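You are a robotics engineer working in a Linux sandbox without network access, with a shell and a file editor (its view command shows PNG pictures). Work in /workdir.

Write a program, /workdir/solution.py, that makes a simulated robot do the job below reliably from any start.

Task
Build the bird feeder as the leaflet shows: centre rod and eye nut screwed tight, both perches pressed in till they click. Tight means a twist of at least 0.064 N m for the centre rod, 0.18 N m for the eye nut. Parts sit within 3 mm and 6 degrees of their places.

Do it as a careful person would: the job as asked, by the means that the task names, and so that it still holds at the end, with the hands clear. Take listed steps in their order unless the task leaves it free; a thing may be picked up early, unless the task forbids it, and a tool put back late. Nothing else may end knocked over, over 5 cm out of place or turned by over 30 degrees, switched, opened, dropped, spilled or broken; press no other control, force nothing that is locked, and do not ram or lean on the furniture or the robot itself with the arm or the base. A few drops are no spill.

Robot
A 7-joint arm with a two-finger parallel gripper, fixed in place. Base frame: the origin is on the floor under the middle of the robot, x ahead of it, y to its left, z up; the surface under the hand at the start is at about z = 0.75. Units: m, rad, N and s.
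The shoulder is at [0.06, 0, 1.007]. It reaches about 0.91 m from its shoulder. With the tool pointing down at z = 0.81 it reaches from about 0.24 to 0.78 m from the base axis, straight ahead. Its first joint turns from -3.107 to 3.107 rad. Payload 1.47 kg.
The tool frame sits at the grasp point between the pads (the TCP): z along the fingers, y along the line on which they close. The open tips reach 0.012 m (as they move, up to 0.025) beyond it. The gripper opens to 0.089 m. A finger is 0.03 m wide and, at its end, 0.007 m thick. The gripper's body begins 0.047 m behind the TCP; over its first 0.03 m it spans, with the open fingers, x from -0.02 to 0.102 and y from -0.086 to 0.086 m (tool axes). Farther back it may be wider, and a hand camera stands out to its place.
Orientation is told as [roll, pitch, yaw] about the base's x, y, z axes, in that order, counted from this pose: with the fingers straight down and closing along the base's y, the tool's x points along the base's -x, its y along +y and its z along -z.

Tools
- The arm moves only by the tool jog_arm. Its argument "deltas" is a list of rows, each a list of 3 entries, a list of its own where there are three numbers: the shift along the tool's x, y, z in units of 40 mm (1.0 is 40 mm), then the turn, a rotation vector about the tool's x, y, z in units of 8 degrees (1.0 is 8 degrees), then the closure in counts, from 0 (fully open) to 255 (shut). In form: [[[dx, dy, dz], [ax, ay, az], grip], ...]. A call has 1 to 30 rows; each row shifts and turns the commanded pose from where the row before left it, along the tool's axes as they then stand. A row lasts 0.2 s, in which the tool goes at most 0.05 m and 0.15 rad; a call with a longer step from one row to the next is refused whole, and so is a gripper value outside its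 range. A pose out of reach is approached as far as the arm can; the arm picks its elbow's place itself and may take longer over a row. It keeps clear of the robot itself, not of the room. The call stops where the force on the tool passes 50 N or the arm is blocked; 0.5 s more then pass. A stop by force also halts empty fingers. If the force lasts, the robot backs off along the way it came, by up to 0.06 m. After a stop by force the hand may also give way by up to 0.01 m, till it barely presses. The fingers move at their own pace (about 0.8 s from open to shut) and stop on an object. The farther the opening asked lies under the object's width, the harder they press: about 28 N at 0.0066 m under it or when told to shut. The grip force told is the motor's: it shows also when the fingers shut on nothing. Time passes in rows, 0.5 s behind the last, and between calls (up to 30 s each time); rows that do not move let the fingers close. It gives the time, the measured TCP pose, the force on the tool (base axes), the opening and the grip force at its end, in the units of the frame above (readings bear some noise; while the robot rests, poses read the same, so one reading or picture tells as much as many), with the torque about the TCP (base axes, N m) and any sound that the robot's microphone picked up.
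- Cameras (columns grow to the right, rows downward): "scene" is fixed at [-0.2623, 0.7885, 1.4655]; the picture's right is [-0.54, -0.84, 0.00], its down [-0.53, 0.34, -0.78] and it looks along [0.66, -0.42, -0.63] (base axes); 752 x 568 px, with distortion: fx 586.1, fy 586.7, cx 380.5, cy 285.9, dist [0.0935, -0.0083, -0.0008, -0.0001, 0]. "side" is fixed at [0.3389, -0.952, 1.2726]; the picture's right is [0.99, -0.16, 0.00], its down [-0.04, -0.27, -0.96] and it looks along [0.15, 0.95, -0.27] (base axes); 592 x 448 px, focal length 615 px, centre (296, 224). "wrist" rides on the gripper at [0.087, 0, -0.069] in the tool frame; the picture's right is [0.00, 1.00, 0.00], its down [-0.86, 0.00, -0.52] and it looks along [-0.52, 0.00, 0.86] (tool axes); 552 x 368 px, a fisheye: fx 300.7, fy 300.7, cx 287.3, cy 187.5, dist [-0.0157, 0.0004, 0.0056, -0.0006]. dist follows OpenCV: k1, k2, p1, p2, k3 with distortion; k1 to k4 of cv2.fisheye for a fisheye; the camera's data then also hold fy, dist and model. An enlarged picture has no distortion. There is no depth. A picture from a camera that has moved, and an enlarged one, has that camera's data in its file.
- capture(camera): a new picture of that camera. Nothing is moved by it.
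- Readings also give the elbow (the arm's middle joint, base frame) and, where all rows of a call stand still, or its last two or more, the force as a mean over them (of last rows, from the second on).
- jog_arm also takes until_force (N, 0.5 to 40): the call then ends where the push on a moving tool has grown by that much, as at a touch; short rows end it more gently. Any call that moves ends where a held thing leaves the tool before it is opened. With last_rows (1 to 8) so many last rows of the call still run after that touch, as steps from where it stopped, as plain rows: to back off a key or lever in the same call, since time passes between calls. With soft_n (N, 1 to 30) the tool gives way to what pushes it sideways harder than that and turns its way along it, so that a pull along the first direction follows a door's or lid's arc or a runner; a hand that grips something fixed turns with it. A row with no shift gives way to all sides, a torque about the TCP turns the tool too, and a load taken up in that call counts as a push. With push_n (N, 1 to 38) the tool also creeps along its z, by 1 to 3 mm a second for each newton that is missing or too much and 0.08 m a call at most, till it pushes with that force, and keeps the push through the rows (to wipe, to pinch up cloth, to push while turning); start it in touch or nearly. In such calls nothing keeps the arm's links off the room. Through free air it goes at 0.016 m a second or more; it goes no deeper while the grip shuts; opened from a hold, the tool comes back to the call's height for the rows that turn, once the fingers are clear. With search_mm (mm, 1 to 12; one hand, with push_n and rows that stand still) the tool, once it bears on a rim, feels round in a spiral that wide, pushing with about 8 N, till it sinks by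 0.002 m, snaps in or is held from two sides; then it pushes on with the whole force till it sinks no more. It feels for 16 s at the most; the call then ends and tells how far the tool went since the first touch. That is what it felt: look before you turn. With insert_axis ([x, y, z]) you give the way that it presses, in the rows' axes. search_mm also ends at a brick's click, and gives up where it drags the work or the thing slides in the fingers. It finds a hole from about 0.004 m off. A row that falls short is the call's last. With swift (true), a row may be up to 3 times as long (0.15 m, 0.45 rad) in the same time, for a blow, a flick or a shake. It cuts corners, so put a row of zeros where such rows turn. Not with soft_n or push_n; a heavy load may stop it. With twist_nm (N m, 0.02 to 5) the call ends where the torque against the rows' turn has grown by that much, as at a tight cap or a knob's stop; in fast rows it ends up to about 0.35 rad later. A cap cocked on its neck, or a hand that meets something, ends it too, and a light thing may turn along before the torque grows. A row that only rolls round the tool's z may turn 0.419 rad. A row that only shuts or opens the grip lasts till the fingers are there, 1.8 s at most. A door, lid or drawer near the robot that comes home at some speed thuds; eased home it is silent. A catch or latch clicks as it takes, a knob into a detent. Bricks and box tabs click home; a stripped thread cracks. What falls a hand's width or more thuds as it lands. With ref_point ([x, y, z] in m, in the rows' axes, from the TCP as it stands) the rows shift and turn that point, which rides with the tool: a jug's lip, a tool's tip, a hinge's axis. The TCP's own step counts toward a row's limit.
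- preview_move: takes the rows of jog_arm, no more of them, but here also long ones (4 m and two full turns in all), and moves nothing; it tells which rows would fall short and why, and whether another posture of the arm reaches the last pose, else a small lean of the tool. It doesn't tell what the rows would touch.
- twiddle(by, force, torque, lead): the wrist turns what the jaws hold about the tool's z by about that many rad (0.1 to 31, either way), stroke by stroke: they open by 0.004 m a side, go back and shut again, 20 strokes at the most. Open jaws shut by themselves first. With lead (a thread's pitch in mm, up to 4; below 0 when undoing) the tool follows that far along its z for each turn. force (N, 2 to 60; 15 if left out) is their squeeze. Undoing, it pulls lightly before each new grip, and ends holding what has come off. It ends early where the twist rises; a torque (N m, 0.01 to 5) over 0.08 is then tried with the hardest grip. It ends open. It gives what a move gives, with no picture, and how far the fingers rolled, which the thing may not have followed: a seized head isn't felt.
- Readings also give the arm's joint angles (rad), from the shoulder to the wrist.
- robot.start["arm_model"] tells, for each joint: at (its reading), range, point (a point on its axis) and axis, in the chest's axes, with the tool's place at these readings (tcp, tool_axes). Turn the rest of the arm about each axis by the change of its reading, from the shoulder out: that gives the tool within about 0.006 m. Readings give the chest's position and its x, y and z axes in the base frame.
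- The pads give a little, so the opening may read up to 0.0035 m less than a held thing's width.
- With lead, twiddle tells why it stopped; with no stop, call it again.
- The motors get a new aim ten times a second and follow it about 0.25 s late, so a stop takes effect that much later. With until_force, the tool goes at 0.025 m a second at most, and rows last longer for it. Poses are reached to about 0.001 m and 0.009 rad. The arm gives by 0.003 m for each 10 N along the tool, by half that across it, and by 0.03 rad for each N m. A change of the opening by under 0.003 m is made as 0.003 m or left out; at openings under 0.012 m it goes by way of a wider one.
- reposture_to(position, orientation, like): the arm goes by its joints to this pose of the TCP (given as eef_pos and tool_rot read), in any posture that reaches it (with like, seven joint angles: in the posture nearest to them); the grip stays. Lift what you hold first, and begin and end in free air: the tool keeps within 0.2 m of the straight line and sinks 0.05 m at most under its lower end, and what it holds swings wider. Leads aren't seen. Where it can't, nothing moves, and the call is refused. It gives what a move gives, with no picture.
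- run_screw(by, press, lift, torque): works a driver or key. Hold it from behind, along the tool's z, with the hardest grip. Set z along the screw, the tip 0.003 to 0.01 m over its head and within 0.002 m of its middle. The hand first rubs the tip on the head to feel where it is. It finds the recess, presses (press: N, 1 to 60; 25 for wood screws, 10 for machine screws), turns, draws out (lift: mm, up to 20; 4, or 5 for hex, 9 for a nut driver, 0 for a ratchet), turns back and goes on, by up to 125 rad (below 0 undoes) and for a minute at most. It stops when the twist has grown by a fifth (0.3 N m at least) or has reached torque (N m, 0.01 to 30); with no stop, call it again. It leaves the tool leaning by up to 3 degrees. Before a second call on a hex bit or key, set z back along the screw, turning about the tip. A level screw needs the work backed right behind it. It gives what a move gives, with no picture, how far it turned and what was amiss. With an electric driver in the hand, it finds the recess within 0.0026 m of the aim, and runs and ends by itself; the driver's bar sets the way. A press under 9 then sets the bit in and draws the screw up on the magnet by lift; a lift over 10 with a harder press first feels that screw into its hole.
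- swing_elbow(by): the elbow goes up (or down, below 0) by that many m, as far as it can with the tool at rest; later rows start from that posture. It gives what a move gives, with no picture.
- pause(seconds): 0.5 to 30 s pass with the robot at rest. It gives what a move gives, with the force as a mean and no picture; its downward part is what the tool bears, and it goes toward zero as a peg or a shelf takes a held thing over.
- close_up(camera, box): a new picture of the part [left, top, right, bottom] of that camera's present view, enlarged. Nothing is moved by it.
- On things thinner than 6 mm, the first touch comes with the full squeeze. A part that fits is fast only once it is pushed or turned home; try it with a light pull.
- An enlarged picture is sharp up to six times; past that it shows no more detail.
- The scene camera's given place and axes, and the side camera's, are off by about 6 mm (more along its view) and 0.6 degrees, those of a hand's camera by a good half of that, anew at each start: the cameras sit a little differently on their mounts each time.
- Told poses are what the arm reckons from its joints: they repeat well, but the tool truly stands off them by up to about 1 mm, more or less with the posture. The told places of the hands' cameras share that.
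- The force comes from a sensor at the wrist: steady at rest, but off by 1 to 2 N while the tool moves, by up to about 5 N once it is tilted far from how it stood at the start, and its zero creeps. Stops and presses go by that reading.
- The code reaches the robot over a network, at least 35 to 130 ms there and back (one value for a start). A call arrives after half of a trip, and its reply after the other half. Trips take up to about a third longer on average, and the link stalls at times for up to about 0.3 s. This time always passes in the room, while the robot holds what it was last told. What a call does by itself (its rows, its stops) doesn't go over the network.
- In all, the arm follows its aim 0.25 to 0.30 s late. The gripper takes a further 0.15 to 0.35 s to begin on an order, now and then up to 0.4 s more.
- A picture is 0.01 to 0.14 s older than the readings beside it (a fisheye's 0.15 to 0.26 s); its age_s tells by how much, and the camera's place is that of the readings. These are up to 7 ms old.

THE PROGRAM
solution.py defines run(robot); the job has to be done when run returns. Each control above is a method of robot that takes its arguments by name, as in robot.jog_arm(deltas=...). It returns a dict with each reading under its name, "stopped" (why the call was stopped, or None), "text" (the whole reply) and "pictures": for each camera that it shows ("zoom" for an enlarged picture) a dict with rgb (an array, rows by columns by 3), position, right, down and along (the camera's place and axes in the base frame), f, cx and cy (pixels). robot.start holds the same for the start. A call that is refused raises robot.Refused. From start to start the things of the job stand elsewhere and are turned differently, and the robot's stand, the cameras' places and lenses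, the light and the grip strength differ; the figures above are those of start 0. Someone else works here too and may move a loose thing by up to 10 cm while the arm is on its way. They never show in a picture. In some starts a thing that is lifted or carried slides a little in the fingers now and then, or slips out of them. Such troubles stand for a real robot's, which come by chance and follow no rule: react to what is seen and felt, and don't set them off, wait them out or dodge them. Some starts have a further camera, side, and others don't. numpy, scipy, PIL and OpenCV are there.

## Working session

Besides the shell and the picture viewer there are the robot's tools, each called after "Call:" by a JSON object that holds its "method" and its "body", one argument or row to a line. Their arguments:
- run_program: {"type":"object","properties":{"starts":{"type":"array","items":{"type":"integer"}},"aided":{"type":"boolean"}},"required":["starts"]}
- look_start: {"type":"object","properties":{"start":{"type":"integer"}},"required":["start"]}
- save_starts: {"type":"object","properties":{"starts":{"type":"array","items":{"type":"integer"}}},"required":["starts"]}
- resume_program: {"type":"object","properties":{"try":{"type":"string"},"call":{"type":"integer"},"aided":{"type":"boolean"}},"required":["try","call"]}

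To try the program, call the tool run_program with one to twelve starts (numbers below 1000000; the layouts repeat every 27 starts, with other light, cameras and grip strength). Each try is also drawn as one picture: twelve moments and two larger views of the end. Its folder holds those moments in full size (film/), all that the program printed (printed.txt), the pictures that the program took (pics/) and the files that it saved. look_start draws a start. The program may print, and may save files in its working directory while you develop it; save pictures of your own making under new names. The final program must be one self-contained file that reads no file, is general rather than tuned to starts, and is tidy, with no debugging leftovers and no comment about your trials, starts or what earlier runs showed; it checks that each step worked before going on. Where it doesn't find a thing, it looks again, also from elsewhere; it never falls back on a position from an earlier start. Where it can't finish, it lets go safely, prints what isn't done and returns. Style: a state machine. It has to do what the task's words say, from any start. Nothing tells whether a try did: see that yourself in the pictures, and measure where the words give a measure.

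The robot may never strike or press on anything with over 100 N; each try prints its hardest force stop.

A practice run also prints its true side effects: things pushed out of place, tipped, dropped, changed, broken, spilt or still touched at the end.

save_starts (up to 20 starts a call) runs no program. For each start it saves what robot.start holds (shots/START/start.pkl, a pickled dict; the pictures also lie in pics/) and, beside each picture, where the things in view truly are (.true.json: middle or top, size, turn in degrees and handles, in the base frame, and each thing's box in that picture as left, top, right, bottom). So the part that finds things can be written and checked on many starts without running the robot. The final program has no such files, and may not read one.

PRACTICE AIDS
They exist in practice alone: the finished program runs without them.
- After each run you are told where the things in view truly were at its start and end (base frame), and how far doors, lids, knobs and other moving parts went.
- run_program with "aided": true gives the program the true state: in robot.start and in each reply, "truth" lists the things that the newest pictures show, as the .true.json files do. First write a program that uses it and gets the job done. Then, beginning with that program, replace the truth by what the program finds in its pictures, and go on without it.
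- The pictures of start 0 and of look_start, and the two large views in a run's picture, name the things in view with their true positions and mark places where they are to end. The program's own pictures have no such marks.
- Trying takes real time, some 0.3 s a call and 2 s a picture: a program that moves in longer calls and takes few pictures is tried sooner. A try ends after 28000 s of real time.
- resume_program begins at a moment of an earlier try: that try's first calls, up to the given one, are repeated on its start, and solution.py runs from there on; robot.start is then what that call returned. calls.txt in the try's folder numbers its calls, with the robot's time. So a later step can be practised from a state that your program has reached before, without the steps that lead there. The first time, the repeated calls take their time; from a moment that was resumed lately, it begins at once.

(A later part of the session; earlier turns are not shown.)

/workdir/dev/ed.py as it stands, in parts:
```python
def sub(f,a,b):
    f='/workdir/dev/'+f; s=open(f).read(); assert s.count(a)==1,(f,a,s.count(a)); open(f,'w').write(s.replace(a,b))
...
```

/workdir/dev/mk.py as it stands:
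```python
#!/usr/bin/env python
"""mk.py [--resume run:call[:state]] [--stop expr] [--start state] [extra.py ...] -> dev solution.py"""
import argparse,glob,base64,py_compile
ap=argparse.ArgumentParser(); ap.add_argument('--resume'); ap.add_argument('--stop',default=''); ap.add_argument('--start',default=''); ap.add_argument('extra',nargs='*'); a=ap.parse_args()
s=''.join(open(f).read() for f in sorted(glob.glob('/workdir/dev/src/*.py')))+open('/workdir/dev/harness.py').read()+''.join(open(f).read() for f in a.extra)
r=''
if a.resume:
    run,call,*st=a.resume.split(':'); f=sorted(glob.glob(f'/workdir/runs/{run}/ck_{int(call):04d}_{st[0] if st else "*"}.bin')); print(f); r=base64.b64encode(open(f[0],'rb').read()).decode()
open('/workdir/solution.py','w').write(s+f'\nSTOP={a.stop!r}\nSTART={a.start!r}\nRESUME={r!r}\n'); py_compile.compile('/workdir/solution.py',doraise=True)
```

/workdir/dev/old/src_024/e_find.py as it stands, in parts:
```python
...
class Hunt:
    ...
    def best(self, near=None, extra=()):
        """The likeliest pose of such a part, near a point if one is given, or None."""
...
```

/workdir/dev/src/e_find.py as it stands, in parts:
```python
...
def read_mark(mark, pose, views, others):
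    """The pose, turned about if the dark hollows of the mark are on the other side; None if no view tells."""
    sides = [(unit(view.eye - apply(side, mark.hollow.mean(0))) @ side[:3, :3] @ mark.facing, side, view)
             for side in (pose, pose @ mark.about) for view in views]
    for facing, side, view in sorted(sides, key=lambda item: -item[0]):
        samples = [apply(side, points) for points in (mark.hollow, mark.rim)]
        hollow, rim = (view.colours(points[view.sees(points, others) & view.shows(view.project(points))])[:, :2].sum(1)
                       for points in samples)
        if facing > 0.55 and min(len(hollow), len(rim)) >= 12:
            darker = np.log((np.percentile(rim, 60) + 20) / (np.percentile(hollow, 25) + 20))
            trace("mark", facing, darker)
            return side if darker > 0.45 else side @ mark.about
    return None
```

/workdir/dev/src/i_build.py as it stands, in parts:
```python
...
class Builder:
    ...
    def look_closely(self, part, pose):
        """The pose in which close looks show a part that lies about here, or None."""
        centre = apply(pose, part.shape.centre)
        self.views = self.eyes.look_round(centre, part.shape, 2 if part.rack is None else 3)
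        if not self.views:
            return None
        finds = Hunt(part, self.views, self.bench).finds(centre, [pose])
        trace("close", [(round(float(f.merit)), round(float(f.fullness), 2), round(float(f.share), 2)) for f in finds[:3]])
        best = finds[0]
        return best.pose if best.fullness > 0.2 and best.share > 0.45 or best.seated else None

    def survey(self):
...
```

```bash
cd /workdir/dev; sed -n 330,663p src/i_build.py
```

```text
        part, held, tool = self.part, self.pilot.held, self.arm.pose
        corners = apply(tool @ held, part.shape.corners)
        corners = np.concatenate([corners, corners - 15 * Z])
        self.views = [view.reduced(2.5 * np.linalg.norm(corners.mean(0) - view.eye))
                      for view in [self.eyes.close(corners, 16), *self.eyes.from_the_room(corners)]]
        down, others = unit(tool[2, :3] * (-1, 0, -1)), self.bench.things(part, BOARD)
        pads = inverse(held) @ PADS
        still = fit(part.shape, tool @ held, self.views, (1, 0.6, 1, 0.3, 0.7, 0.3), others, pads)
        moves = [shift(sunk * down) for sunk in (0, 11, 22)]
        if self.plan.grip.spare:
            point = apply(held, self.plan.grip.point)
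            axis = Y * np.sign(np.cross(apply(held, part.shape.centre) - point, down)[1])
            moves += [about(point, axis * swing) for swing in rad([15, 30, 45, 65, 85])]
        slid = [fit(part.shape, tool @ move @ held, self.views, (7, 0.6, 7, 0.3, 8, 0.3), others, pads)
                for move in moves]
        gains = [(support(seen) - support(still)) / (still.length + 1) for seen in slid]
        seen = slid[np.argmax(gains)]
        slide = difference(tool @ PADS, seen.pose @ pads) * (1, 0, 1, 0, 1, 0)
        trace("in hand", still.share, seen.share, still.length, np.array(gains), deg6(slide), true_at(self, tool @ held))
        if max(gains) > 0.03: show(self.views, part.shape, seen.pose, others)
        return slide * (seen.share > 0.45 and max(gains) > 0.03)

    def allow_for(self, slide):
        """Takes over so much of a slide as is more than the cameras' doubt."""
        slide = slide * np.repeat([np.linalg.norm(slide[:3]) > 2.5, abs(slide[4]) > rad(1.2)], 3)
        self.pilot.held = PADS @ motion(slide) @ inverse(PADS) @ self.pilot.held

    def line_up(self):
        """Looks at the floor, and whether the part has slid in the fingers."""
        part, bench, arm = self.part, self.bench, self.arm
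        arm.trim()
        if np.linalg.norm(self.target[:2, 3]) < 100:
            self.see_floor([self.eyes.close(apply(bench.board, FLOOR.corners), 5)],
                           [*bench.things(part, FLOOR, BOARD), (part.shape, arm.pose @ self.pilot.held)])
        slide = self.slide_seen()
        if self.measures < 2 and np.linalg.norm(slide * (1, 1, 1, 0, 100, 0)) > 2.5:
            return self.measure
        if not self.plan.final:
            return self.set_down
        if part.kind in (GABLE, TROUGH, CUP):
            return self.tilt_in
        return self.slide_in if part.kind is PANE else self.lower

    def measure(self):
        """Holds the part up to the fixed cameras, to see how it lies in the fingers now."""
        self.measures += 1
        self.eyes.show_to_room()
        self.allow_for(self.slide_seen())
        if np.dot(apart(self.pilot.held, inverse(self.plan.grip.pose)), (1, 60)) > 8:
            self.adopt(self.planner.mended(self.part, self.plan, self.pilot.held))
            trace("NOTE mended", self.plan.final, self.target[:3, 3])
        return self.carry

    # ---- putting it in ----

    def state(self, tag):
        trace(tag, self.height(), deg6(difference(self.bench.board @ shift(self.target[:3, 3]), self.arm.pose @ self.pilot.held @ inverse(self.target) @ shift(self.target[:3, 3]))),
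              self.arm.force, self.arm.gap, (self.arm.reply["stopped"] or "")[:20])

    def guide(self, poses, force, step=4.0):
        """Takes the held part through poses on the board. Says whether it met less than this force."""
        return not self.arm.follow([self.tool_for(pose) for pose in poses], step, 0.04, until_force=force)

    def tilt_in(self):
        """Sets one corner into its slot, slides it against the walls, and rights the part on the way down."""
        part, target = self.part, self.target
        across = (1, 0) if self.misses % 2 == 0 else (0.8, 0.6)
        half, tilt, inside = {GABLE: ((6, 30), (8, 3.5), (2.6, 3.5)),
                              TROUGH: ((62, 3), (2, 12), (3.5, 2.2)),
                              CUP: np.outer((17, 8, 3.2), across)}[part.kind]
        inside = np.multiply(inside, (1, 1.35, 0.7)[self.misses % 3])
        hand = apply(inverse(self.bench.board), self.tool_for(target)[:3, 3])
        sides = np.where(np.abs(target[:2, 3]) > 1, np.sign(target[:2, 3]), np.copysign(1, hand[:2])) * np.sign(half)
        corner = target[:3, 3] + np.append(sides * half, part.rim)
        lean = np.cross(Z, np.append(sides * rad(tilt), 0))

        def pose(inward, depth, share):
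            return shift(-np.append(sides * inward, depth)) @ about(corner, share * lean) @ raised(target, part.rim)

        self.guide([pose(inside, -6, 1)], 6, step=8)
        for stage, force in (((inside, 2, 1), 6), ((-1.3, 2.8, 1), 10), ((-1, 3.8, 0), 10)):
            self.guide([pose(*stage)], force)
            self.state("stage")
        self.guide([raised(target, 2), raised(target, -0.5)], 6)
        self.state("down")
        if part.rim - 4 < self.height() < part.rim + 2 and part.kind is not TROUGH:
            self.arm.feel_for_hole(3)
            self.state("felt")
        if 1.5 < self.height() < part.rim - 2.5:
            self.arm.follow([raised(self.arm.aim, -self.height() - 2)], step=4, until_force=12)
            self.state("down")
        if self.height() > part.rim - 4:
            raise Setback("it does not go in")
        return self.release

    def slide_in(self):
        """Hooks one end of a pane into its groove, then the other, each from the low side of the gable's slope."""
        target = self.target
        side = np.sign(target[1, 3])
        end = np.copysign(1, apply(inverse(self.bench.board), self.tool_for(target)[:3, 3])[0])
        higher = (0, 1, -1)[self.misses % 3]

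        def pose(along, first, second):
            first, second = (np.array([x * 53.5, side * out, GROOVE_LIP - target[2, 3] + up + higher])
                             for x, (out, up) in ((end, first), (-end, second)))
            tilt = turn(np.cross(end * X, unit(first - second)))
            foot = target[:3, 3]
            return shift(foot + first + end * along * X) @ tilt @ shift(-foot - end * 53.5 * X) @ target

        for stage in ((-1.5, (3, 5), (3, 13)), (-1.5, (3, 0.6), (3, 8.6)), (-1.5, (-1.4, 0.6), (-1, 8.6)),
                      (-1.5, (-0.8, -3), (-0.8, 5)), (1.4, (0, -3), (3, 5)), (1.4, (0, -3.5), (3, 0.6)),
                      (1.4, (0, -3.5), (-1.5, 0.6)), (1.2, (0, -5), (-1.1, -4)), (0, (0, -9), (0, -9))):
            if not self.guide([pose(*stage)], 4):
                self.state(str(stage))
                raise Setback("it does not go in")
        self.guide([raised(target, -1)], 5)
        self.state("down")
        if self.height() > 9:
            raise Setback("it does not go in")
        return self.release

    def lower(self):
        """Lowers a part straight, and feels for the way where it meets a rim."""
        part, arm = self.part, self.arm
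        for twist in rad([0, 0.5, -1, 1.5, -2]):
            arm.follow([raised(arm.aim, -self.height() - 1.5)], step=4, until_force=5)
            self.state("down")
            if self.height() < 3:
                return self.centre_grip if part.twist else self.release
            if self.height() > part.rim + 3:
                break
            arm.follow([about(apply(arm.aim @ self.pilot.held, (0, 0, 0)), twist * Z) @ arm.aim])
            arm.feel_for_hole(3)
            self.state("felt")
        raise Setback("it does not go in")

    def centre_grip(self):
        """Takes a new grip on a part that stands on its thread, if it has slid off the axis of the hand."""
        arm = self.arm
        tool = arm.aim @ self.pilot.held @ self.plan.grip.pose
        self.bench.note(self.part, arm.pose @ self.pilot.held)
        self.pilot.load = None
        if np.dot(apart(arm.aim, tool), (1, 40)) > 2:
            arm.set_gap(self.plan.take.opening)
            arm.move(tool, step=3)
            arm.set_gap(0)
            self.pilot.held = inverse(self.plan.grip.pose)
        return self.screw

    def twist_on(self, angle, **options):
        """Turns the held part on its thread. Says whether the twist stopped it."""
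        arm = self.arm
        stopped = arm.follow([arm.aim @ shift(0, 0, share * angle / (2 * np.pi)) @ turn(Z * share * angle)
                              for share in (0.5, 1)], swing=0.2, **options)
        self.bench.note(self.part, arm.pose @ self.pilot.held)
        return stopped

    def grip_anew(self):
        """Lets go, takes the wrist half a turn back, and grips again at the height that the thread has reached."""
        arm = self.arm
        arm.set_gap(20 if self.part.kind is ROD else 44)
        self.slack = arm.twist
        back = raised(arm.aim, max(-self.height() - self.part.release - 1, 0))
        arm.move(*[back @ turn(-Z * np.pi * share) for share in (0.5, 1)], swing=0.4)
        arm.set_gap(0)
        if not self.grips_it():
            raise Setback("the fingers did not get it")

    def screw(self):
        """Turns the part by half turns, with a new grip after each, till it resists."""
        while self.strokes < 36:
            self.strokes += 1
            if self.arm.joints[6] > 1.0:
                self.grip_anew()
            stopped = self.twist_on(min(1.5 - self.arm.joints[6], np.pi), twist_nm=0.04 + 0.35 * self.part.twist)
            if stopped or self.strokes < 3: self.state(f"stroke {self.strokes} {self.arm.joints[6]} {self.arm.reply['moment']}")
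            if stopped:
                return self.tighten
        self.strokes = 0
        raise Setback("it does not come tight")

    def tighten(self):
        """Turns on in small steps till the twist is well over what is asked."""
        part, arm = self.part, self.arm
        log = []
        for step in range(30):
            if arm.joints[6] > 2.4:
                self.grip_anew()
            self.twist_on(0.1)
            first = self.slack - arm.twist
            arm.rest(1)
            lasting = self.slack - arm.twist
            log.append((round(first * 100), round(lasting * 100)))
            if lasting > 1.25 * part.twist + 0.01 or first > 2 * part.twist + 0.01:
                trace("twist", self.slack, log)
                part.place = shift(part.place[:3, 3]) @ turn(Z * heading(part.pose[:3, 0]))
                return self.release
            if step > 1 and first < 0.035 + 0.1 * part.twist:
                break
        trace("NOTE not tight yet", self.slack, log)
        return self.screw

    def let_go(self, opening):
        self.arm.set_gap(opening)
        self.pilot.load = None
        self.arm.rise(30, backed)

    def release(self):
        part = self.part
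        part.pose, part.fast = raised(part.place, part.release * (part.kind is PERCH)), part.kind is not PERCH
        self.let_go(self.plan.put.opening)
        return self.press if part.kind is PERCH else self.check

    def press(self):
        """Presses a perch into its clips with the tips of the shut fingers, harder each time, till it clicks."""
        part, arm = self.part, self.arm
        tool = self.planner.press(part)
        self.pilot.open_to(0)
        self.pilot.travel(raised(tool, 18))
        arm.trim()
        for force in (12, 20, 28, 35, 40):
            way = [raised(tool, 8), raised(tool, -3 - 0.6 * force)]
            if not arm.follow(way[force > 12:], step=1.5, until_force=force):
                raise Setback("it is not in its clips")
            height = (arm.pose - tool)[2, 3]
            trace("press", force, height, deg6(difference(tool, arm.pose)), arm.force, arm.snapped)
            if height < 1.6 and (arm.snapped or force == 40):
                arm.snapped, part.fast, part.pose = False, True, part.place
                arm.rise(30)
                self.pilot.open_to(WIDE_OPEN)
                return self.check
        raise Setback("it does not click")

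    def check(self):
        """Looks, from more sides if need be, whether the part sits in its place."""
        part, bench, self.views = self.part, self.bench, []
        centre = apply(bench.board @ part.place, part.shape.centre)
        inward = heading(bench.board[:3, :3] @ -part.place[:3, 3]) if part.place[:2, 3].any() else heading(centre)
        pivot = shift(part.shape.centre)
        for veer, slant in rad([(-40, 45), (40, 45), (0, 10), (100, 35)]):
            views = self.eyes.look_at(centre, part.shape, inward + veer, slant, 30)
            if views and not self.views:
                self.see_floor([self.eyes.close(apply(bench.board, FLOOR.corners), 5)], bench.things(FLOOR, BOARD))
                views += self.eyes.from_the_room(apply(bench.board @ part.place, part.shape.corners))
            self.views += views
            others = [*bench.things(part, FLOOR), (FLOOR, raised(bench.board, -1))]
            seen = fit(part.shape, bench.board @ part.place, self.views, (1, 1, 5, part.sway, 3, 1), others, pivot)
            bench.note(part, seen.pose)
            trace("check", len(self.views), seen.share, seen.length, deg6(difference(part.place @ pivot, part.pose @ pivot)), true_at(self, bench.board @ part.place))
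            if seen.share > 0.55 and seen.length > 30 and part.sits():
                show(self.views, part.shape, seen.pose, others)
                if part.kind is CUP:
                    bench.note(part, self.right_way_round(seen.pose))
                part.fitted = part.sits()
                break
        if part.kind is PANE and self.tries < 8 and self.walls_splayed():
            part.fitted = part.fast = False
        if not part.fitted:
            raise Setback("it does not sit in its place")
        part.pose = part.place
        return self.choose

    def walls_splayed(self):
        """Whether the gable walls lean apart, as they do where a pane has missed a groove."""
        bench, tops = self.bench, []
        for wall in (part for part in bench.parts if part.kind is GABLE):
            seen = fit(wall.shape, bench.pose(wall), self.views, (0.5, 0.5, 0.5, 0.5, 4, 0.5), bench.things(wall))
            tops.append(apply(seen.pose if seen.share > 0.45 else bench.pose(wall), 85 * Z))
        trace("walls", np.linalg.norm(tops[0] - tops[1]))
        return np.linalg.norm(tops[0] - tops[1]) > 116.5

    # ---- trouble, and the end ----

    def recover(self):
        """Gets the hand clear after a setback, and picks the step to go on with."""
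        arm, pilot, part = self.arm, self.pilot, self.part
        if self.holding():
            self.misses += 1
            arm.rise(np.clip(part.rim + 15 - self.height(), 5, 160))
            if self.misses % 3 == 0 and not part.near(part.pose, part.rack):
                self.turn_back()
                return self.carry
            return self.measure
        if pilot.load is not None:
            self.bench.note(part, self.bench.laid_flat(part.kind, arm.pose @ pilot.held))
            self.trouble = Lost(self.trouble)
        self.let_go(max(arm.gap, self.plan.take.opening if self.plan else WIDE_OPEN))
        if part is None:
            return self.find_board
        return self.search if part.pose is None or isinstance(self.trouble, Lost) else self.locate

    def turn_back(self):
        """Changes the plan, so that the part goes back to where it was taken from."""
        self.adopt(self.plan._replace(put=self.plan.take, settled=self.plan.take.pose, final=False))

    def give_up(self):
        """Puts back what is in the fingers, and lets go."""
        trace("GIVE UP")
        if self.holding():
            with contextlib.suppress(*self.TROUBLES):
                self.arm.rise(40)
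                self.turn_back()
                self.carry()
            with contextlib.suppress(*self.TROUBLES):
                self.arm.follow([raised(self.arm.aim, -self.height() - 8)], step=3, until_force=3)
        with contextlib.suppress(*self.TROUBLES):
            self.let_go(max(self.arm.gap, self.plan.take.opening if self.plan else WIDE_OPEN))
        print(f"Stopped at the {self.part.name if self.part else 'feeder floor'}: {self.trouble}.")
        return self.report

    def inspect(self):
        """Has a last look at the feeder from above, and goes back to a part that has left its place."""
        bench, views = self.bench, []
        for azimuth in rad([60, 120]):
            if self.eyes.go_to_see(apply(bench.board, 50 * Z), 380, heading(bench.board[:3, 0]) + azimuth, rad(25)):
                views.append(self.eyes.close(apply(bench.board, ball(50 * Z, 150)), 0))
        self.see_floor(views, bench.things(FLOOR, BOARD))
        for part in bench.parts:
            seen = fit(part.shape, bench.pose(part), views, (1, 1, 1, 1, 1, 1), bench.things(part, FLOOR))
            trace("inspect", part.name, seen.share, seen.length)
            if seen.length > 40 and seen.share < 0.3 and not part.doubted:
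                part.fitted, part.doubted = False, True
        return self.report if all(part.fitted for part in bench.parts) else self.choose

    def report(self):
        missing = [part.name for part in self.bench.parts if not part.fitted]
        print(f"Not done: {', '.join(missing)}." if missing else "The bird feeder is built.")


def run(robot):
    builder = Builder(robot)
    builder.work(builder.find_board)
```

```bash
cd /workdir/dev; cat > e.py <<'EOF'
from ed import *
sub('src/e_find.py', '''            return side if darker > 0.45 else side @ mark.about
''', '''            if not 0.4 < darker < 0.62:
                return side if darker > 0.5 else side @ mark.about
''')
sub('src/i_build.py', '''        return best.pose if best.fullness > 0.2 and best.share > 0.45 or best.seated else None
''', '''        sure = best.seated or best.fullness > 0.2 and best.share > 0.45 or best.fullness > 0.8 and best.share > 0.3
        return best.pose if sure else None
''')
EOF
PYTHONPATH=. python3 e.py; ./strip.py /tmp/final.py; wc /tmp/final.py; cat t22.py | head -40; cat t23.py | head -60
```

```text
leftover 489         likeness = max(np.trace(place[:3, :3].T @ pose[:3, :3] @ twin[:3, :3]) for twin in self.twins)
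undefined set()
2582 lines
  2582  15606 130678 /tmp/final.py
from data import *
from PIL import Image
# survey: all loose parts in the overviews, against the truth
runs=sys.argv[1:]
for run in runs:
    f=sorted(glob.glob(f'/workdir/runs/{run}/ck_*_choose.bin'))[0]; c1=int(os.path.basename(f)[3:7]); b=load(open(f,'rb').read())[0]
    c0=int(os.path.basename(glob.glob(f'/workdir/runs/{run}/ck_*_survey.bin')[0])[3:7])
    pm=picmap(run); calls=[c for c in pm if c0<c<=c1 and pic(pm[c])['position'][2]<1.2][:4]
    vs=views_of(run,b,calls); tr=truth(int(run.split('start')[1]))
    loose=[p for p in b.bench.parts if p.rack is None]; old={p.name:p.pose for p in loose}
    for p in loose: p.pose=None
    out=[]
    for p in sorted(loose,key=lambda part:-np.ptp(part.shape.bounds,axis=0).prod()):
        t=time.time(); fs=Hunt(p,vs,b.bench).finds(); f0=fs[0]; b.bench.note(p,f0.pose)
        c=apply(f0.pose,p.shape.centre); w=p.name.split()[-1]
        tt=min((x for x in tr if w in x['name']),key=lambda x:np.linalg.norm(np.array(x['centre'])*1000-c))
        tilt=np.degrees(angle_between(f0.pose[:3,2],Z))
        out.append(f"{w} {np.linalg.norm(np.array(tt['centre'])*1000-c):.1f} t{tilt:.0f}/{tt.get('tilt',0)} f{f0.fullness:.2f} s{f0.share:.2f} {time.time()-t:.0f}s")
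    print(run,' | '.join(out),flush=True)
import resource; print('rss',resource.getrusage(resource.RUSAGE_SELF).ru_maxrss/1024)
from data import *
from PIL import Image
ims=[];lab=[]
CASES=(DROPS+[("022_start7",[110],[110],None),("022_start15",[724],[729,732],None)]); CASES=[c for k,c in enumerate(CASES) if len(sys.argv)<2 or str(k) in sys.argv[1]]
for run,wide,close,tr in CASES:
    b=lastck(run,wide[0],'search'); part=b.part; part.fumbled=[]; near=apply(b.bench.pose(part),part.shape.centre)
    vs=views_of(run,b,wide+close); t=time.time()
    fs=Hunt(part,vs,b.bench).finds(near); f=fs[0]; P=f.pose
    print(run,part.name,f'{time.time()-t:.1f}',[(round(float(f.merit)),round(float(f.fullness),2),round(float(f.share),2)) for f in fs[:5]],apply(P,part.shape.centre),tr,round(np.degrees(angle_between(P[:3,2],Z))))
    if part.kind.mark: P=read_mark(part.kind.mark,P,vs,b.bench.things(part))
    b.bench.note(part,P)
    for k in range(5):
        t=time.time(); pl=b.planner.plan(part)
        if pl is None:
            try:
                tool,way=b.planner.shove(part); print('   drag',way@b.bench.board[:3,:3],apply(inverse(b.bench.board),tool[:3,3]),tool[:3,2],f'{time.time()-t:.1f}s'); b.bench.note(part,b.bench.laid_flat(part.kind,shift(way)@b.bench.pose(part))); continue
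            except Setback as e: print(e); break
        print('   ',f'{time.time()-t:.1f}s cost {pl.cost:.1f}',pl.final,pl.grip.spare,pl.grip.width,np.array(pl.grip.point),'lean',[round(np.degrees(angle_between((s.pose@pl.grip.pose)[:3,2],-Z))) for s in (pl.take,pl.put)],'up',pl.put.pose[2,:3],'at',apply(inverse(b.bench.board)@pl.put.pose,part.shape.centre),pl.take.opening)
        if pl.final: break
        b.bench.note(part,pl.settled)
```

```bash
cd /workdir/dev; ./mk.py; wc -l ../solution.py; ls ../runs | tr '\n' ' '; free -g | head -2
```

```text
2710 ../solution.py
022_start15 022_start19 022_start24 022_start4 022_start7 022_start9 024_start15 024_start16 024_start17 024_start18 024_start20 024_start21 024_start22 024_start23 024_start25 024_start26 024_start7 024_start9 025_start15 025_start9 026_start15 026_start2 026_start23 026_start25 027_start1 027_start2 027_start21 027_start22 027_start23 027_start25 027_start5 027_start9 029_start1084 029_start1086 029_start1087 029_start1088 029_start1090 029_start1091 029_start1092 029_start1093                total        used        free      shared  buff/cache   available
Mem:               3           0           3           0           0           3
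```

Call:
{"method": "run_program", "body": {
  "starts": [1094,1097,1098,1099,1100,1104,1080,1081]
}}

```text
start 1094: the program ran to its end; ended at 1545 s after 897 calls; force stops 0; side effects: none; picture: runs/030_start1094/film.png
truly, at the start (base frame, m): seed wedge middle [0.281, 0.624, 0.78], turned 37.0 degrees; gable wall middle [0.124, 0.654, 0.82], turned -45.0 degrees; clear pane middle [0.218, 0.692, 0.796], turned -45.0 degrees; trough board middle [0.484, 0.117, 0.78], turned -45.0 degrees; seed cup middle [0.254, 0.256, 0.766], turned -43.0 degrees; gable wall middle [0.18, 0.597, 0.82], turned 135.0 degrees; clear pane middle [0.246, 0.72, 0.796], turned -45.0 degrees; trough board middle [0.513, 0.145, 0.78], turned -45.0 degrees; seed cup middle [0.332, 0.234, 0.778], turned 94.0 degrees; feeder roof middle [0.624, 0.323, 0.79], turned -138.0 degrees; centre rod middle [0.17, 0.474, 0.835], turned -45.0 degrees; perch middle [0.555, 0.173, 0.775], turned -45.0 degrees; perch middle [0.581, 0.199, 0.775], turned -45.0 degrees; eye nut middle [0.192, 0.341, 0.763], turned -5.0 degrees; feeder floor middle [0.368, 0.424, 0.778], turned -45.0 degrees; feeder project board middle [0.364, 0.421, 0.764], turned -45.0 degrees
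truly, at the end (base frame, m): seed wedge middle [0.368, 0.424, 0.786], turned 134.0 degrees; gable wall middle [0.329, 0.464, 0.822], turned -45.0 degrees; clear pane middle [0.393, 0.448, 0.824], turned -45.0 degrees; trough board middle [0.327, 0.382, 0.782], turned -45.0 degrees; seed cup middle [0.435, 0.357, 0.784], turned 165.0 degrees; gable wall middle [0.408, 0.384, 0.822], turned 135.0 degrees; clear pane middle [0.345, 0.4, 0.824], turned -45.0 degrees; trough board middle [0.41, 0.465, 0.782], turned -45.0 degrees; seed cup middle [0.303, 0.491, 0.784], turned -46.0 degrees; feeder roof middle [0.368, 0.424, 0.872], turned 135.0 degrees; centre rod middle [0.368, 0.424, 0.842], turned 15.0 degrees; perch middle [0.309, 0.365, 0.793], turned -45.0 degrees; perch middle [0.428, 0.483, 0.793], turned -45.0 degrees; eye nut middle [0.368, 0.424, 0.925], turned -111.0 degrees; feeder floor middle [0.368, 0.424, 0.778], turned -45.0 degrees; feeder project board middle [0.364, 0.421, 0.764], turned -45.0 degrees
The bird feeder is built.

start 1097: the program ran to its end; ended at 1478 s after 901 calls; force stops 0; side effects: none; picture: runs/030_start1097/film.png
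truly, at the start (base frame, m): seed wedge middle [0.319, 0.337, 0.78], turned 103.0 degrees; gable wall middle [0.45, 0.325, 0.82], turned -90.0 degrees; clear pane middle [0.543, 0.285, 0.796], turned -90.0 degrees; trough board middle [0.325, -0.31, 0.78], turned -90.0 degrees; seed cup middle [0.296, -0.2, 0.778], turned -40.0 degrees; gable wall middle [0.45, 0.245, 0.82], turned 90.0 degrees; clear pane middle [0.583, 0.285, 0.796], turned -90.0 degrees; trough board middle [0.365, -0.31, 0.78], turned -90.0 degrees; seed cup middle [0.604, 0.045, 0.778], turned 40.0 degrees; feeder roof middle [0.597, -0.333, 0.79], turned -171.0 degrees; centre rod middle [0.355, 0.165, 0.835], turned -90.0 degrees; perch middle [0.415, -0.32, 0.775], turned -90.0 degrees; perch middle [0.451, -0.32, 0.775], turned -90.0 degrees; eye nut middle [0.568, 0.384, 0.769], turned 12.0 degrees; feeder floor middle [0.46, -0.01, 0.778], turned -90.0 degrees; feeder project board middle [0.455, -0.01, 0.764], turned -90.0 degrees
truly, at the end (base frame, m): seed wedge middle [0.46, -0.011, 0.786], turned -90.0 degrees; gable wall middle [0.46, 0.046, 0.822], turned -90.0 degrees; clear pane middle [0.494, -0.01, 0.824], turned -90.0 degrees; trough board middle [0.401, -0.01, 0.782], turned 90.0 degrees; seed cup middle [0.461, 0.083, 0.784], turned -158.0 degrees; gable wall middle [0.46, -0.067, 0.822], turned 90.0 degrees; clear pane middle [0.426, -0.011, 0.824], turned -90.0 degrees; trough board middle [0.519, -0.01, 0.782], turned 90.0 degrees; seed cup middle [0.46, -0.105, 0.784], turned 54.0 degrees; feeder roof middle [0.46, -0.01, 0.872], turned 90.0 degrees; centre rod middle [0.46, -0.01, 0.842], turned -91.0 degrees; perch middle [0.376, -0.01, 0.793], turned -90.0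 degrees; perch middle [0.544, -0.01, 0.793], turned -90.0 degrees; eye nut middle [0.46, -0.01, 0.925], turned -148.0 degrees; feeder floor middle [0.46, -0.01, 0.778], turned -90.0 degrees; feeder project board middle [0.455, -0.01, 0.764], turned -90.0 degrees
The bird feeder is built.

start 1098: the program ran to its end; ended at 1678 s after 1029 calls; force stops 0; side effects: none; picture: runs/030_start1098/film.png
truly, at the start (base frame, m): seed wedge middle [0.029, 0.525, 0.78], turned -128.0 degrees; gable wall middle [0.124, 0.583, 0.82], turned -45.0 degrees; clear pane middle [0.218, 0.621, 0.796], turned -45.0 degrees; trough board middle [0.484, 0.046, 0.78], turned -45.0 degrees; seed cup middle [0.491, 0.223, 0.778], turned 50.0 degrees; gable wall middle [0.18, 0.527, 0.82], turned 135.0 degrees; clear pane middle [0.246, 0.649, 0.796], turned -45.0 degrees; trough board middle [0.513, 0.074, 0.78], turned -45.0 degrees; seed cup middle [0.294, 0.225, 0.778], turned 71.0 degrees; feeder roof middle [0.703, 0.231, 0.79], turned 24.0 degrees; centre rod middle [0.17, 0.403, 0.835], turned -45.0 degrees; perch middle [0.555, 0.103, 0.775], turned -45.0 degrees; perch middle [0.581, 0.128, 0.775], turned -45.0 degrees; eye nut middle [0.571, 0.359, 0.769], turned -166.0 degrees; feeder floor middle [0.368, 0.354, 0.778], turned -45.0 degrees; feeder project board middle [0.364, 0.35, 0.764], turned -45.0 degrees
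truly, at the end (base frame, m): seed wedge middle [0.367, 0.354, 0.786], turned 135.0 degrees; gable wall middle [0.328, 0.394, 0.822], turned -45.0 degrees; clear pane middle [0.392, 0.378, 0.824], turned -45.0 degrees; trough board middle [0.326, 0.312, 0.782], turned -45.0 degrees; seed cup middle [0.433, 0.288, 0.784], turned -118.0 degrees; gable wall middle [0.407, 0.314, 0.822], turned 135.0 degrees; clear pane middle [0.343, 0.331, 0.824], turned -45.0 degrees; trough board middle [0.409, 0.395, 0.782], turned -45.0 degrees; seed cup middle [0.301, 0.421, 0.784], turned -95.0 degrees; feeder roof middle [0.368, 0.354, 0.872], turned 135.0 degrees; centre rod middle [0.367, 0.354, 0.842], turned -69.0 degrees; perch middle [0.308, 0.295, 0.793], turned -45.0 degrees; perch middle [0.427, 0.413, 0.793], turned -45.0 degrees; eye nut middle [0.367, 0.354, 0.925], turned 72.0 degrees; feeder floor middle [0.367, 0.354, 0.778], turned -45.0 degrees; feeder project board middle [0.364, 0.35, 0.764], turned -45.0 degrees
The bird feeder is built.

start 1099: the program ran to its end; ended at 1557 s after 974 calls; force stops 0; side effects: none; picture: runs/030_start1099/film.png
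truly, at the start (base frame, m): seed wedge middle [0.051, 0.512, 0.78], turned 149.0 degrees; gable wall middle [0.159, 0.548, 0.82], turned -45.0 degrees; clear pane middle [0.253, 0.585, 0.796], turned -45.0 degrees; trough board middle [0.52, 0.011, 0.78], turned -45.0 degrees; seed cup middle [0.217, 0.31, 0.778], turned 55.0 degrees; gable wall middle [0.216, 0.491, 0.82], turned 135.0 degrees; clear pane middle [0.281, 0.614, 0.796], turned -45.0 degrees; trough board middle [0.548, 0.039, 0.78], turned -45.0 degrees; seed cup middle [0.327, 0.165, 0.778], turned -21.0 degrees; feeder roof middle [0.741, 0.164, 0.788], turned -71.0 degrees; centre rod middle [0.205, 0.368, 0.835], turned -45.0 degrees; perch middle [0.59, 0.067, 0.775], turned -45.0 degrees; perch middle [0.616, 0.093, 0.775], turned -45.0 degrees; eye nut middle [0.423, 0.511, 0.768], turned 151.0 degrees; feeder floor middle [0.403, 0.318, 0.778], turned -45.0 degrees; feeder project board middle [0.4, 0.315, 0.764], turned -45.0 degrees
truly, at the end (base frame, m): seed wedge middle [0.402, 0.318, 0.786], turned 135.0 degrees; gable wall middle [0.362, 0.358, 0.822], turned -45.0 degrees; clear pane middle [0.427, 0.342, 0.824], turned -45.0 degrees; trough board middle [0.36, 0.277, 0.782], turned 135.0 degrees; seed cup middle [0.468, 0.252, 0.784], turned 169.0 degrees; gable wall middle [0.442, 0.278, 0.822], turned 135.0 degrees; clear pane middle [0.378, 0.294, 0.824], turned 135.0 degrees; trough board middle [0.444, 0.36, 0.782], turned 135.0 degrees; seed cup middle [0.336, 0.385, 0.784], turned 99.0 degrees; feeder roof middle [0.402, 0.318, 0.872], turned -45.0 degrees; centre rod middle [0.402, 0.318, 0.842], turned -45.0 degrees; perch middle [0.342, 0.259, 0.793], turned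 135.0 degrees; perch middle [0.462, 0.377, 0.793], turned -45.0 degrees; eye nut middle [0.402, 0.318, 0.925], turned 54.0 degrees; feeder floor middle [0.402, 0.318, 0.778], turned -45.0 degrees; feeder project board middle [0.399, 0.315, 0.764], turned -45.0 degrees
The bird feeder is built.

start 1100: the program ran to its end; ended at 1482 s after 911 calls; force stops 0; side effects: none; picture: runs/030_start1100/film.png
truly, at the start (base frame, m): seed wedge middle [0.357, 0.407, 0.78], turned -60.0 degrees; gable wall middle [0.5, 0.375, 0.82], turned -90.0 degrees; clear pane middle [0.593, 0.335, 0.796], turned -90.0 degrees; trough board middle [0.375, -0.26, 0.78], turned -90.0 degrees; seed cup middle [0.371, -0.148, 0.778], turned 74.0 degrees; gable wall middle [0.5, 0.295, 0.82], turned 90.0 degrees; clear pane middle [0.633, 0.335, 0.796], turned -90.0 degrees; trough board middle [0.415, -0.26, 0.78], turned -90.0 degrees; seed cup middle [0.367, -0.077, 0.778], turned -68.0 degrees; feeder roof middle [0.643, -0.305, 0.784], turned 74.0 degrees; centre rod middle [0.405, 0.215, 0.835], turned -90.0 degrees; perch middle [0.465, -0.27, 0.775], turned -90.0 degrees; perch middle [0.501, -0.27, 0.775], turned -90.0 degrees; eye nut middle [0.348, 0.143, 0.769], turned -165.0 degrees; feeder floor middle [0.51, 0.04, 0.778], turned -90.0 degrees; feeder project board middle [0.505, 0.04, 0.764], turned -90.0 degrees
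truly, at the end (base frame, m): seed wedge middle [0.509, 0.041, 0.786], turned 90.0 degrees; gable wall middle [0.51, 0.097, 0.822], turned -90.0 degrees; clear pane middle [0.543, 0.04, 0.824], turned -90.0 degrees; trough board middle [0.45, 0.041, 0.782], turned -90.0 degrees; seed cup middle [0.508, -0.053, 0.784], turned -93.0 degrees; gable wall middle [0.509, -0.016, 0.822], turned 90.0 degrees; clear pane middle [0.476, 0.041, 0.824], turned -90.0 degrees; trough board middle [0.568, 0.04, 0.782], turned 90.0 degrees; seed cup middle [0.51, 0.135, 0.784], turned 167.0 degrees; feeder roof middle [0.509, 0.04, 0.872], turned -90.0 degrees; centre rod middle [0.509, 0.041, 0.842], turned -104.0 degrees; perch middle [0.425, 0.041, 0.793], turned -90.0 degrees; perch middle [0.593, 0.04, 0.793], turned -90.0 degrees; eye nut middle [0.509, 0.041, 0.925], turned -156.0 degrees; feeder floor middle [0.509, 0.041, 0.778], turned -90.0 degrees; feeder project board middle [0.505, 0.04, 0.764], turned -90.0 degrees
The bird feeder is built.

start 1104: the program ran to its end; ended at 1532 s after 910 calls; force stops 0; side effects: none; picture: runs/030_start1104/film.png
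truly, at the start (base frame, m): seed wedge middle [0.464, 0.523, 0.78], turned -61.0 degrees; gable wall middle [0.194, 0.583, 0.82], turned -45.0 degrees; clear pane middle [0.289, 0.621, 0.796], turned -45.0 degrees; trough board middle [0.555, 0.046, 0.78], turned -45.0 degrees; seed cup middle [0.486, 0.112, 0.778], turned -146.0 degrees; gable wall middle [0.251, 0.527, 0.82], turned 135.0 degrees; clear pane middle [0.317, 0.649, 0.796], turned -45.0 degrees; trough board middle [0.583, 0.074, 0.78], turned -45.0 degrees; seed cup middle [0.326, 0.257, 0.778], turned 150.0 degrees; feeder roof middle [0.742, 0.199, 0.788], turned 135.0 degrees; centre rod middle [0.24, 0.403, 0.835], turned -45.0 degrees; perch middle [0.626, 0.103, 0.775], turned -45.0 degrees; perch middle [0.651, 0.128, 0.775], turned -45.0 degrees; eye nut middle [0.265, 0.465, 0.769], turned -174.0 degrees; feeder floor middle [0.438, 0.354, 0.778], turned -45.0 degrees; feeder project board middle [0.435, 0.35, 0.764], turned -45.0 degrees
truly, at the end (base frame, m): seed wedge middle [0.437, 0.353, 0.786], turned 135.0 degrees; gable wall middle [0.398, 0.393, 0.822], turned -45.0 degrees; clear pane middle [0.461, 0.377, 0.824], turned -45.0 degrees; trough board middle [0.396, 0.311, 0.782], turned -45.0 degrees; seed cup middle [0.371, 0.42, 0.784], turned -150.0 degrees; gable wall middle [0.477, 0.314, 0.822], turned 135.0 degrees; clear pane middle [0.413, 0.33, 0.824], turned 135.0 degrees; trough board middle [0.479, 0.395, 0.782], turned 135.0 degrees; seed cup middle [0.503, 0.287, 0.784], turned 75.0 degrees; feeder roof middle [0.438, 0.353, 0.872], turned 135.0 degrees; centre rod middle [0.437, 0.353, 0.842], turned -45.0 degrees; perch middle [0.378, 0.294, 0.793],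 turned -45.0 degrees; perch middle [0.497, 0.413, 0.793], turned -45.0 degrees; eye nut middle [0.437, 0.353, 0.925], turned 77.0 degrees; feeder floor middle [0.437, 0.353, 0.778], turned -45.0 degrees; feeder project board middle [0.435, 0.35, 0.764], turned -45.0 degrees
The bird feeder is built.

start 1080: the program ran to its end; ended at 1399 s after 850 calls; force stops 0; side effects: none; picture: runs/030_start1080/film.png
truly, at the start (base frame, m): seed wedge middle [0.185, 0.66, 0.78], turned -163.0 degrees; gable wall middle [0.23, 0.619, 0.82], turned -45.0 degrees; clear pane middle [0.324, 0.656, 0.796], turned -45.0 degrees; trough board middle [0.59, 0.081, 0.78], turned -45.0 degrees; seed cup middle [0.56, 0.256, 0.778], turned 34.0 degrees; gable wall middle [0.286, 0.562, 0.82], turned 135.0 degrees; clear pane middle [0.352, 0.684, 0.796], turned -45.0 degrees; trough board middle [0.619, 0.11, 0.78], turned -45.0 degrees; seed cup middle [0.503, 0.565, 0.778], turned 60.0 degrees; feeder roof middle [0.776, 0.214, 0.79], turned 148.0 degrees; centre rod middle [0.276, 0.438, 0.835], turned -45.0 degrees; perch middle [0.661, 0.138, 0.775], turned -45.0 degrees; perch middle [0.687, 0.163, 0.775], turned -45.0 degrees; eye nut middle [0.215, 0.424, 0.769], turned -27.0 degrees; feeder floor middle [0.474, 0.389, 0.778], turned -45.0 degrees; feeder project board middle [0.47, 0.385, 0.764], turned -45.0 degrees
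truly, at the end (base frame, m): seed wedge middle [0.474, 0.389, 0.786], turned -45.0 degrees; gable wall middle [0.434, 0.428, 0.822], turned -45.0 degrees; clear pane middle [0.498, 0.412, 0.824], turned -45.0 degrees; trough board middle [0.432, 0.347, 0.782], turned 135.0 degrees; seed cup middle [0.408, 0.455, 0.784], turned -135.0 degrees; gable wall middle [0.513, 0.348, 0.822], turned 135.0 degrees; clear pane middle [0.45, 0.364, 0.824], turned -45.0 degrees; trough board middle [0.516, 0.43, 0.782], turned -45.0 degrees; seed cup middle [0.54, 0.322, 0.784], turned 147.0 degrees; feeder roof middle [0.473, 0.388, 0.872], turned -45.0 degrees; centre rod middle [0.474, 0.388, 0.842], turned -75.0 degrees; perch middle [0.414, 0.329, 0.793], turned -45.0 degrees; perch middle [0.533, 0.448, 0.793], turned -45.0 degrees; eye nut middle [0.474, 0.388, 0.925], turned 82.0 degrees; feeder floor middle [0.474, 0.388, 0.778], turned -45.0 degrees; feeder project board middle [0.47, 0.385, 0.764], turned -45.0 degrees
The bird feeder is built.

start 1081: the program ran to its end; ended at 1422 s after 904 calls; force stops 0; side effects: none; picture: runs/030_start1081/film.png
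truly, at the start (base frame, m): seed wedge middle [0.374, 0.527, 0.78], turned -133.0 degrees; gable wall middle [0.159, 0.548, 0.82], turned -45.0 degrees; clear pane middle [0.253, 0.585, 0.796], turned -45.0 degrees; trough board middle [0.52, 0.011, 0.78], turned -45.0 degrees; seed cup middle [0.299, 0.228, 0.778], turned -150.0 degrees; gable wall middle [0.216, 0.491, 0.82], turned 135.0 degrees; clear pane middle [0.281, 0.614, 0.796], turned -45.0 degrees; trough board middle [0.548, 0.039, 0.78], turned -45.0 degrees; seed cup middle [0.631, 0.374, 0.767], turned -45.0 degrees; feeder roof middle [0.655, 0.189, 0.79], turned -45.0 degrees; centre rod middle [0.205, 0.368, 0.835], turned -45.0 degrees; perch middle [0.59, 0.067, 0.775], turned -45.0 degrees; perch middle [0.616, 0.093, 0.775], turned -45.0 degrees; eye nut middle [0.351, 0.186, 0.771], turned 160.0 degrees; feeder floor middle [0.403, 0.318, 0.778], turned -45.0 degrees; feeder project board middle [0.4, 0.315, 0.764], turned -45.0 degrees
truly, at the end (base frame, m): seed wedge middle [0.402, 0.318, 0.786], turned 135.0 degrees; gable wall middle [0.363, 0.358, 0.822], turned -45.0 degrees; clear pane middle [0.427, 0.342, 0.824], turned 134.0 degrees; trough board middle [0.36, 0.277, 0.782], turned 135.0 degrees; seed cup middle [0.335, 0.385, 0.784], turned -50.0 degrees; gable wall middle [0.441, 0.278, 0.822], turned 135.0 degrees; clear pane middle [0.379, 0.294, 0.824], turned 134.0 degrees; trough board middle [0.444, 0.36, 0.782], turned 135.0 degrees; seed cup middle [0.469, 0.251, 0.784], turned -5.0 degrees; feeder roof middle [0.402, 0.319, 0.872], turned -46.0 degrees; centre rod middle [0.402, 0.318, 0.842], turned -46.0 degrees; perch middle [0.342, 0.259, 0.793], turned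 135.0 degrees; perch middle [0.462, 0.377, 0.793], turned 135.0 degrees; eye nut middle [0.402, 0.318, 0.925], turned -99.0 degrees; feeder floor middle [0.402, 0.318, 0.778], turned -45.0 degrees; feeder project board middle [0.399, 0.315, 0.764], turned -45.0 degrees
The bird feeder is built.
```

```bash
cd /workdir/dev; cat sb.py; for r in ../runs/030_*; do ./sb.py $(basename $r) 2>&1 | cut -c1-200; done; ls ../runs/030_start1094 | grep -v ck_ | head -20
```

```text
import re,sys,glob
for d in sorted(sum([glob.glob(f'/workdir/runs/{r}*') for r in sys.argv[1:]],[])):
    head=''; out=[]; last=None
    for l in open(d+'/trace.txt'):
        m=re.match(r'\s+\[(\d+)\] t=(\d+) (\w+) (.*)',l)
        if m: head=f'{m.group(1)} {m.group(3)} {m.group(4)}'
        elif re.search('SETBACK|GIVE UP|thud|crack|Error|NOTE',l):
            if (l,head.split()[1:])!=last: out.append(head+': '+l.strip()[:90])
            last=(l,head.split()[1:])
    print(d.split('/')[-1],l.strip(),*out,sep='\n   ')
bash: line 272: ./sb.py: Permission denied
bash: line 272: ./sb.py: Permission denied
bash: line 272: ./sb.py: Permission denied
bash: line 272: ./sb.py: Permission denied
bash: line 272: ./sb.py: Permission denied
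bash: line 272: ./sb.py: Permission denied
bash: line 272: ./sb.py: Permission denied
bash: line 272: ./sb.py: Permission denied
calls.txt
film
film.png
pics
printed.txt
replies.txt
show_0056_001.jpg
show_0056_002.jpg
show_0061_003.jpg
show_0143_004.jpg
show_0143_005.jpg
show_0149_006.jpg
show_0149_007.jpg
show_0153_008.jpg
show_0175_009.jpg
show_0175_010.jpg
show_0180_011.jpg
show_0210_012.jpg
show_0210_013.jpg
show_0219_014.jpg
```

```bash
cd /workdir/runs; for r in 030_*; do echo $r; grep -h "twist\|press" $r/printed.txt 2>/dev/null | cut -c1-200 | head -20; done | head -80
```

```text
030_start1080
030_start1081
030_start1094
030_start1097
030_start1098
030_start1099
030_start1100
030_start1104
```

```bash
cd /workdir/dev; python3 sb.py 030; cd ../runs; for r in 030_*; do echo $r; grep -h "^ *twist\|^ *press" $r/trace.txt | cut -c1-170 ; done | head -90
```

```text
030_start1080
   end 1399.00
030_start1081
   end 1421.90
030_start1094
   end 1544.60
030_start1097
   end 1477.60
   332 carry second pane: heard: thud
   332 carry second pane: SETBACK it slipped out of the fingers
030_start1098
   end 1678.10
   69 carry centre rod: SETBACK it slipped out of the fingers
   761 carry roof: SETBACK it slipped out of the fingers
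   832 carry eye nut: SETBACK it slipped out of the fingers
030_start1099
   end 1557.30
   277 carry first pane: heard: thud
   277 carry first pane: SETBACK it slipped out of the fingers
   565 carry second seed cup: heard: thud
   565 carry second seed cup: SETBACK it slipped out of the fingers
   832 carry eye nut: SETBACK it slipped out of the fingers
030_start1100
   end 1481.90
   69 carry centre rod: SETBACK it slipped out of the fingers
030_start1104
   end 1531.90
   145 lift seed wedge: SETBACK it slipped out of the fingers
   331 lift second pane: NOTE put back
   338 locate second pane: SETBACK it is not where it was
   494 measure second trough board: NOTE mended True [  0.06 -58.7   11.  ]
   528 take first seed cup: SETBACK it has moved
   535 locate first seed cup: SETBACK it has moved
   758 lift eye nut: SETBACK it slipped out of the fingers
030_start1080
    twist -0.01 [(8, 6), (10, 7), (14, 9)]
    press 12 0.16 [ 1.32  0.22 -0.16  0.15  0.25 -0.21] [0.3 0.1 1. ] False
    press 20 0.16 [ 1.1   0.29 -0.16  0.15  0.13 -0.21] [-0.9 -1.   2.3] True
    press 12 -0.20 [ 0.5  -0.59  0.39  0.31  0.13 -0.25] [ 0.  -0.1 -0.2] False
    press 20 -0.30 [ 0.4  -0.38  0.46  0.25  0.13 -0.25] [-0.2 -0.3  1.2] False
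    press 28 -0.30 [ 0.6  -0.17  0.54  0.01  0.13 -0.36] [-0.4  0.   0.7] True
    twist -0.04 [(10, 6), (12, 9), (12, 10), (14, 10), (16, 11), (17, 14), (18, 16), (20, 18), (19, 18), (24, 22), (24, 20), (26, 24)]
030_start1081
    twist 0.00 [(9, 7), (9, 7), (9, 6), (11, 9)]
    press 12 -0.02 [ 0.06 -0.04  0.02  0.25 -0.09 -0.02] [-0.7 -1.4  1.2] True
    press 12 0.71 [ 1.23  0.28 -0.31  0.13  0.01  0.03] [-0.1 -0.9  0.9] False
    press 20 0.71 [ 1.43  0.2  -0.23  0.13  0.18  0.02] [ 0.  -2.1  2.4] True
    twist -0.02 [(12, 9), (13, 10), (14, 10), (17, 11), (18, 14), (17, 15), (20, 21), (20, 20), (22, 19), (25, 23), (25, 24)]
030_start1094
    twist -0.00 [(6, 3), (10, 6), (10, 6), (17, 13)]
    press 12 -0.54 [ 0.25 -0.44  0.54 -0.06  0.01 -0.2 ] [-0.2 -0.3  1. ] True
    press 12 -0.24 [-1.17  0.42  0.24 -0.05 -0.17  0.02] [0.  0.2 0.5] False
    press 20 -0.14 [-1.38  0.21  0.14 -0.05  0.29  0.13] [ 0.  -0.5  1.3] True
    twist 0.01 [(7, 6), (10, 7), (11, 9), (14, 11), (13, 11), (15, 13), (16, 15), (18, 17), (21, 18), (22, 20), (22, 20), (22, 19), (24, 21), (25, 21), (30, 24)]
030_start1097
    twist 0.01 [(12, 11)]
    press 12 -0.26 [ 1.13 -0.36  0.26  0.2   0.13 -0.11] [0.6 0.3 1.4] True
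    press 12 -0.45 [ 0.24 -0.15  0.48 -0.22  0.1   0.06] [0.6 0.2 2.4] False
    press 20 -0.45 [ 0.24  0.24  0.41 -0.22  0.04  0.07] [-1.2  0.1  3.9] True
    twist 0.01 [(10, 6), (11, 9), (12, 9), (11, 11), (15, 13), (17, 14), (20, 16), (19, 17), (22, 19), (23, 20), (25, 21), (24, 24)]
030_start1098
    twist 0.00 [(9, 6), (10, 8), (10, 8), (13, 9)]
    press 12 0.01 [ 1.38  0.33 -0.01  0.32  0.19 -0.27] [ 0.4 -1.5  0.5] False
    press 20 -0.09 [ 1.52  0.33  0.1   0.21  0.54 -0.27] [-0.6 -1.8  2.4] True
    press 12 0.59 [ 0.9   0.01 -0.3  -0.09  0.41  0.44] [-0.3 -1.5 -0.1] False
    press 20 0.69 [ 1.4   0.08 -0.22 -0.11  0.3   0.49] [ 0.4 -1.6  1.7] True
    twist -0.00 [(6, 5), (11, 7), (7, 7), (8, 7), (7, 10), (18, 13), (19, 15), (21, 17), (18, 20), (18, 17), (21, 19), (26, 21), (26, 22), (26, 24)]
030_start1099
    twist 0.01 [(8, 5), (6, 4), (10, 9)]
    press 12 0.05 [ 1.18  0.77 -0.05  0.25  0.18  0.14] [-0.5 -0.8  0.5] True
    press 12 0.36 [-0.21  1.19 -0.46 -0.03 -0.14 -0.31] [ 0.8  0.6 -1. ] True
    twist -0.02 [(10, 8), (14, 11), (14, 11), (15, 12), (16, 14), (17, 15), (21, 15), (22, 18), (22, 19), (23, 19), (25, 22), (29, 23), (28, 23), (29, 25)]
030_start1100
    twist -0.00 [(7, 5), (9, 7), (11, 7), (17, 13)]
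    press 12 -0.29 [ 1.44 -0.92  0.29 -0.08  0.07 -0.02] [0.  0.  1.6] False
    press 20 -0.29 [ 1.24 -0.82  0.29 -0.08 -0.05 -0.02] [-1.6 -0.2  2.4] True
    press 12 -0.14 [ 0.03  0.48  0.16 -0.15 -0.05  0.03] [-1.2 -0.4  2.7] True
    twist 0.02 [(5, 4), (11, 7), (12, 8), (10, 10), (11, 12), (10, 12), (16, 15), (18, 16), (19, 20), (22, 19), (22, 22), (22, 20), (25, 21), (27, 23), (27, 24)]
030_start1104
    twist 0.00 [(14, 13)]
    press 12 -0.03 [ 0.92 -0.81  0.03  0.05 -0.03  0.02] [-0.9  0.5  1.5] True
    press 12 0.09 [ 0.28 -0.36  0.01  0.1   0.07 -0.02] [-0.6  0.3  1.2] True
    twist 0.00 [(12, 8), (13, 7), (9, 12), (15, 12), (18, 16), (20, 14), (21, 13), (21, 19), (25, 21), (24, 20), (26, 23), (29, 25)]
```

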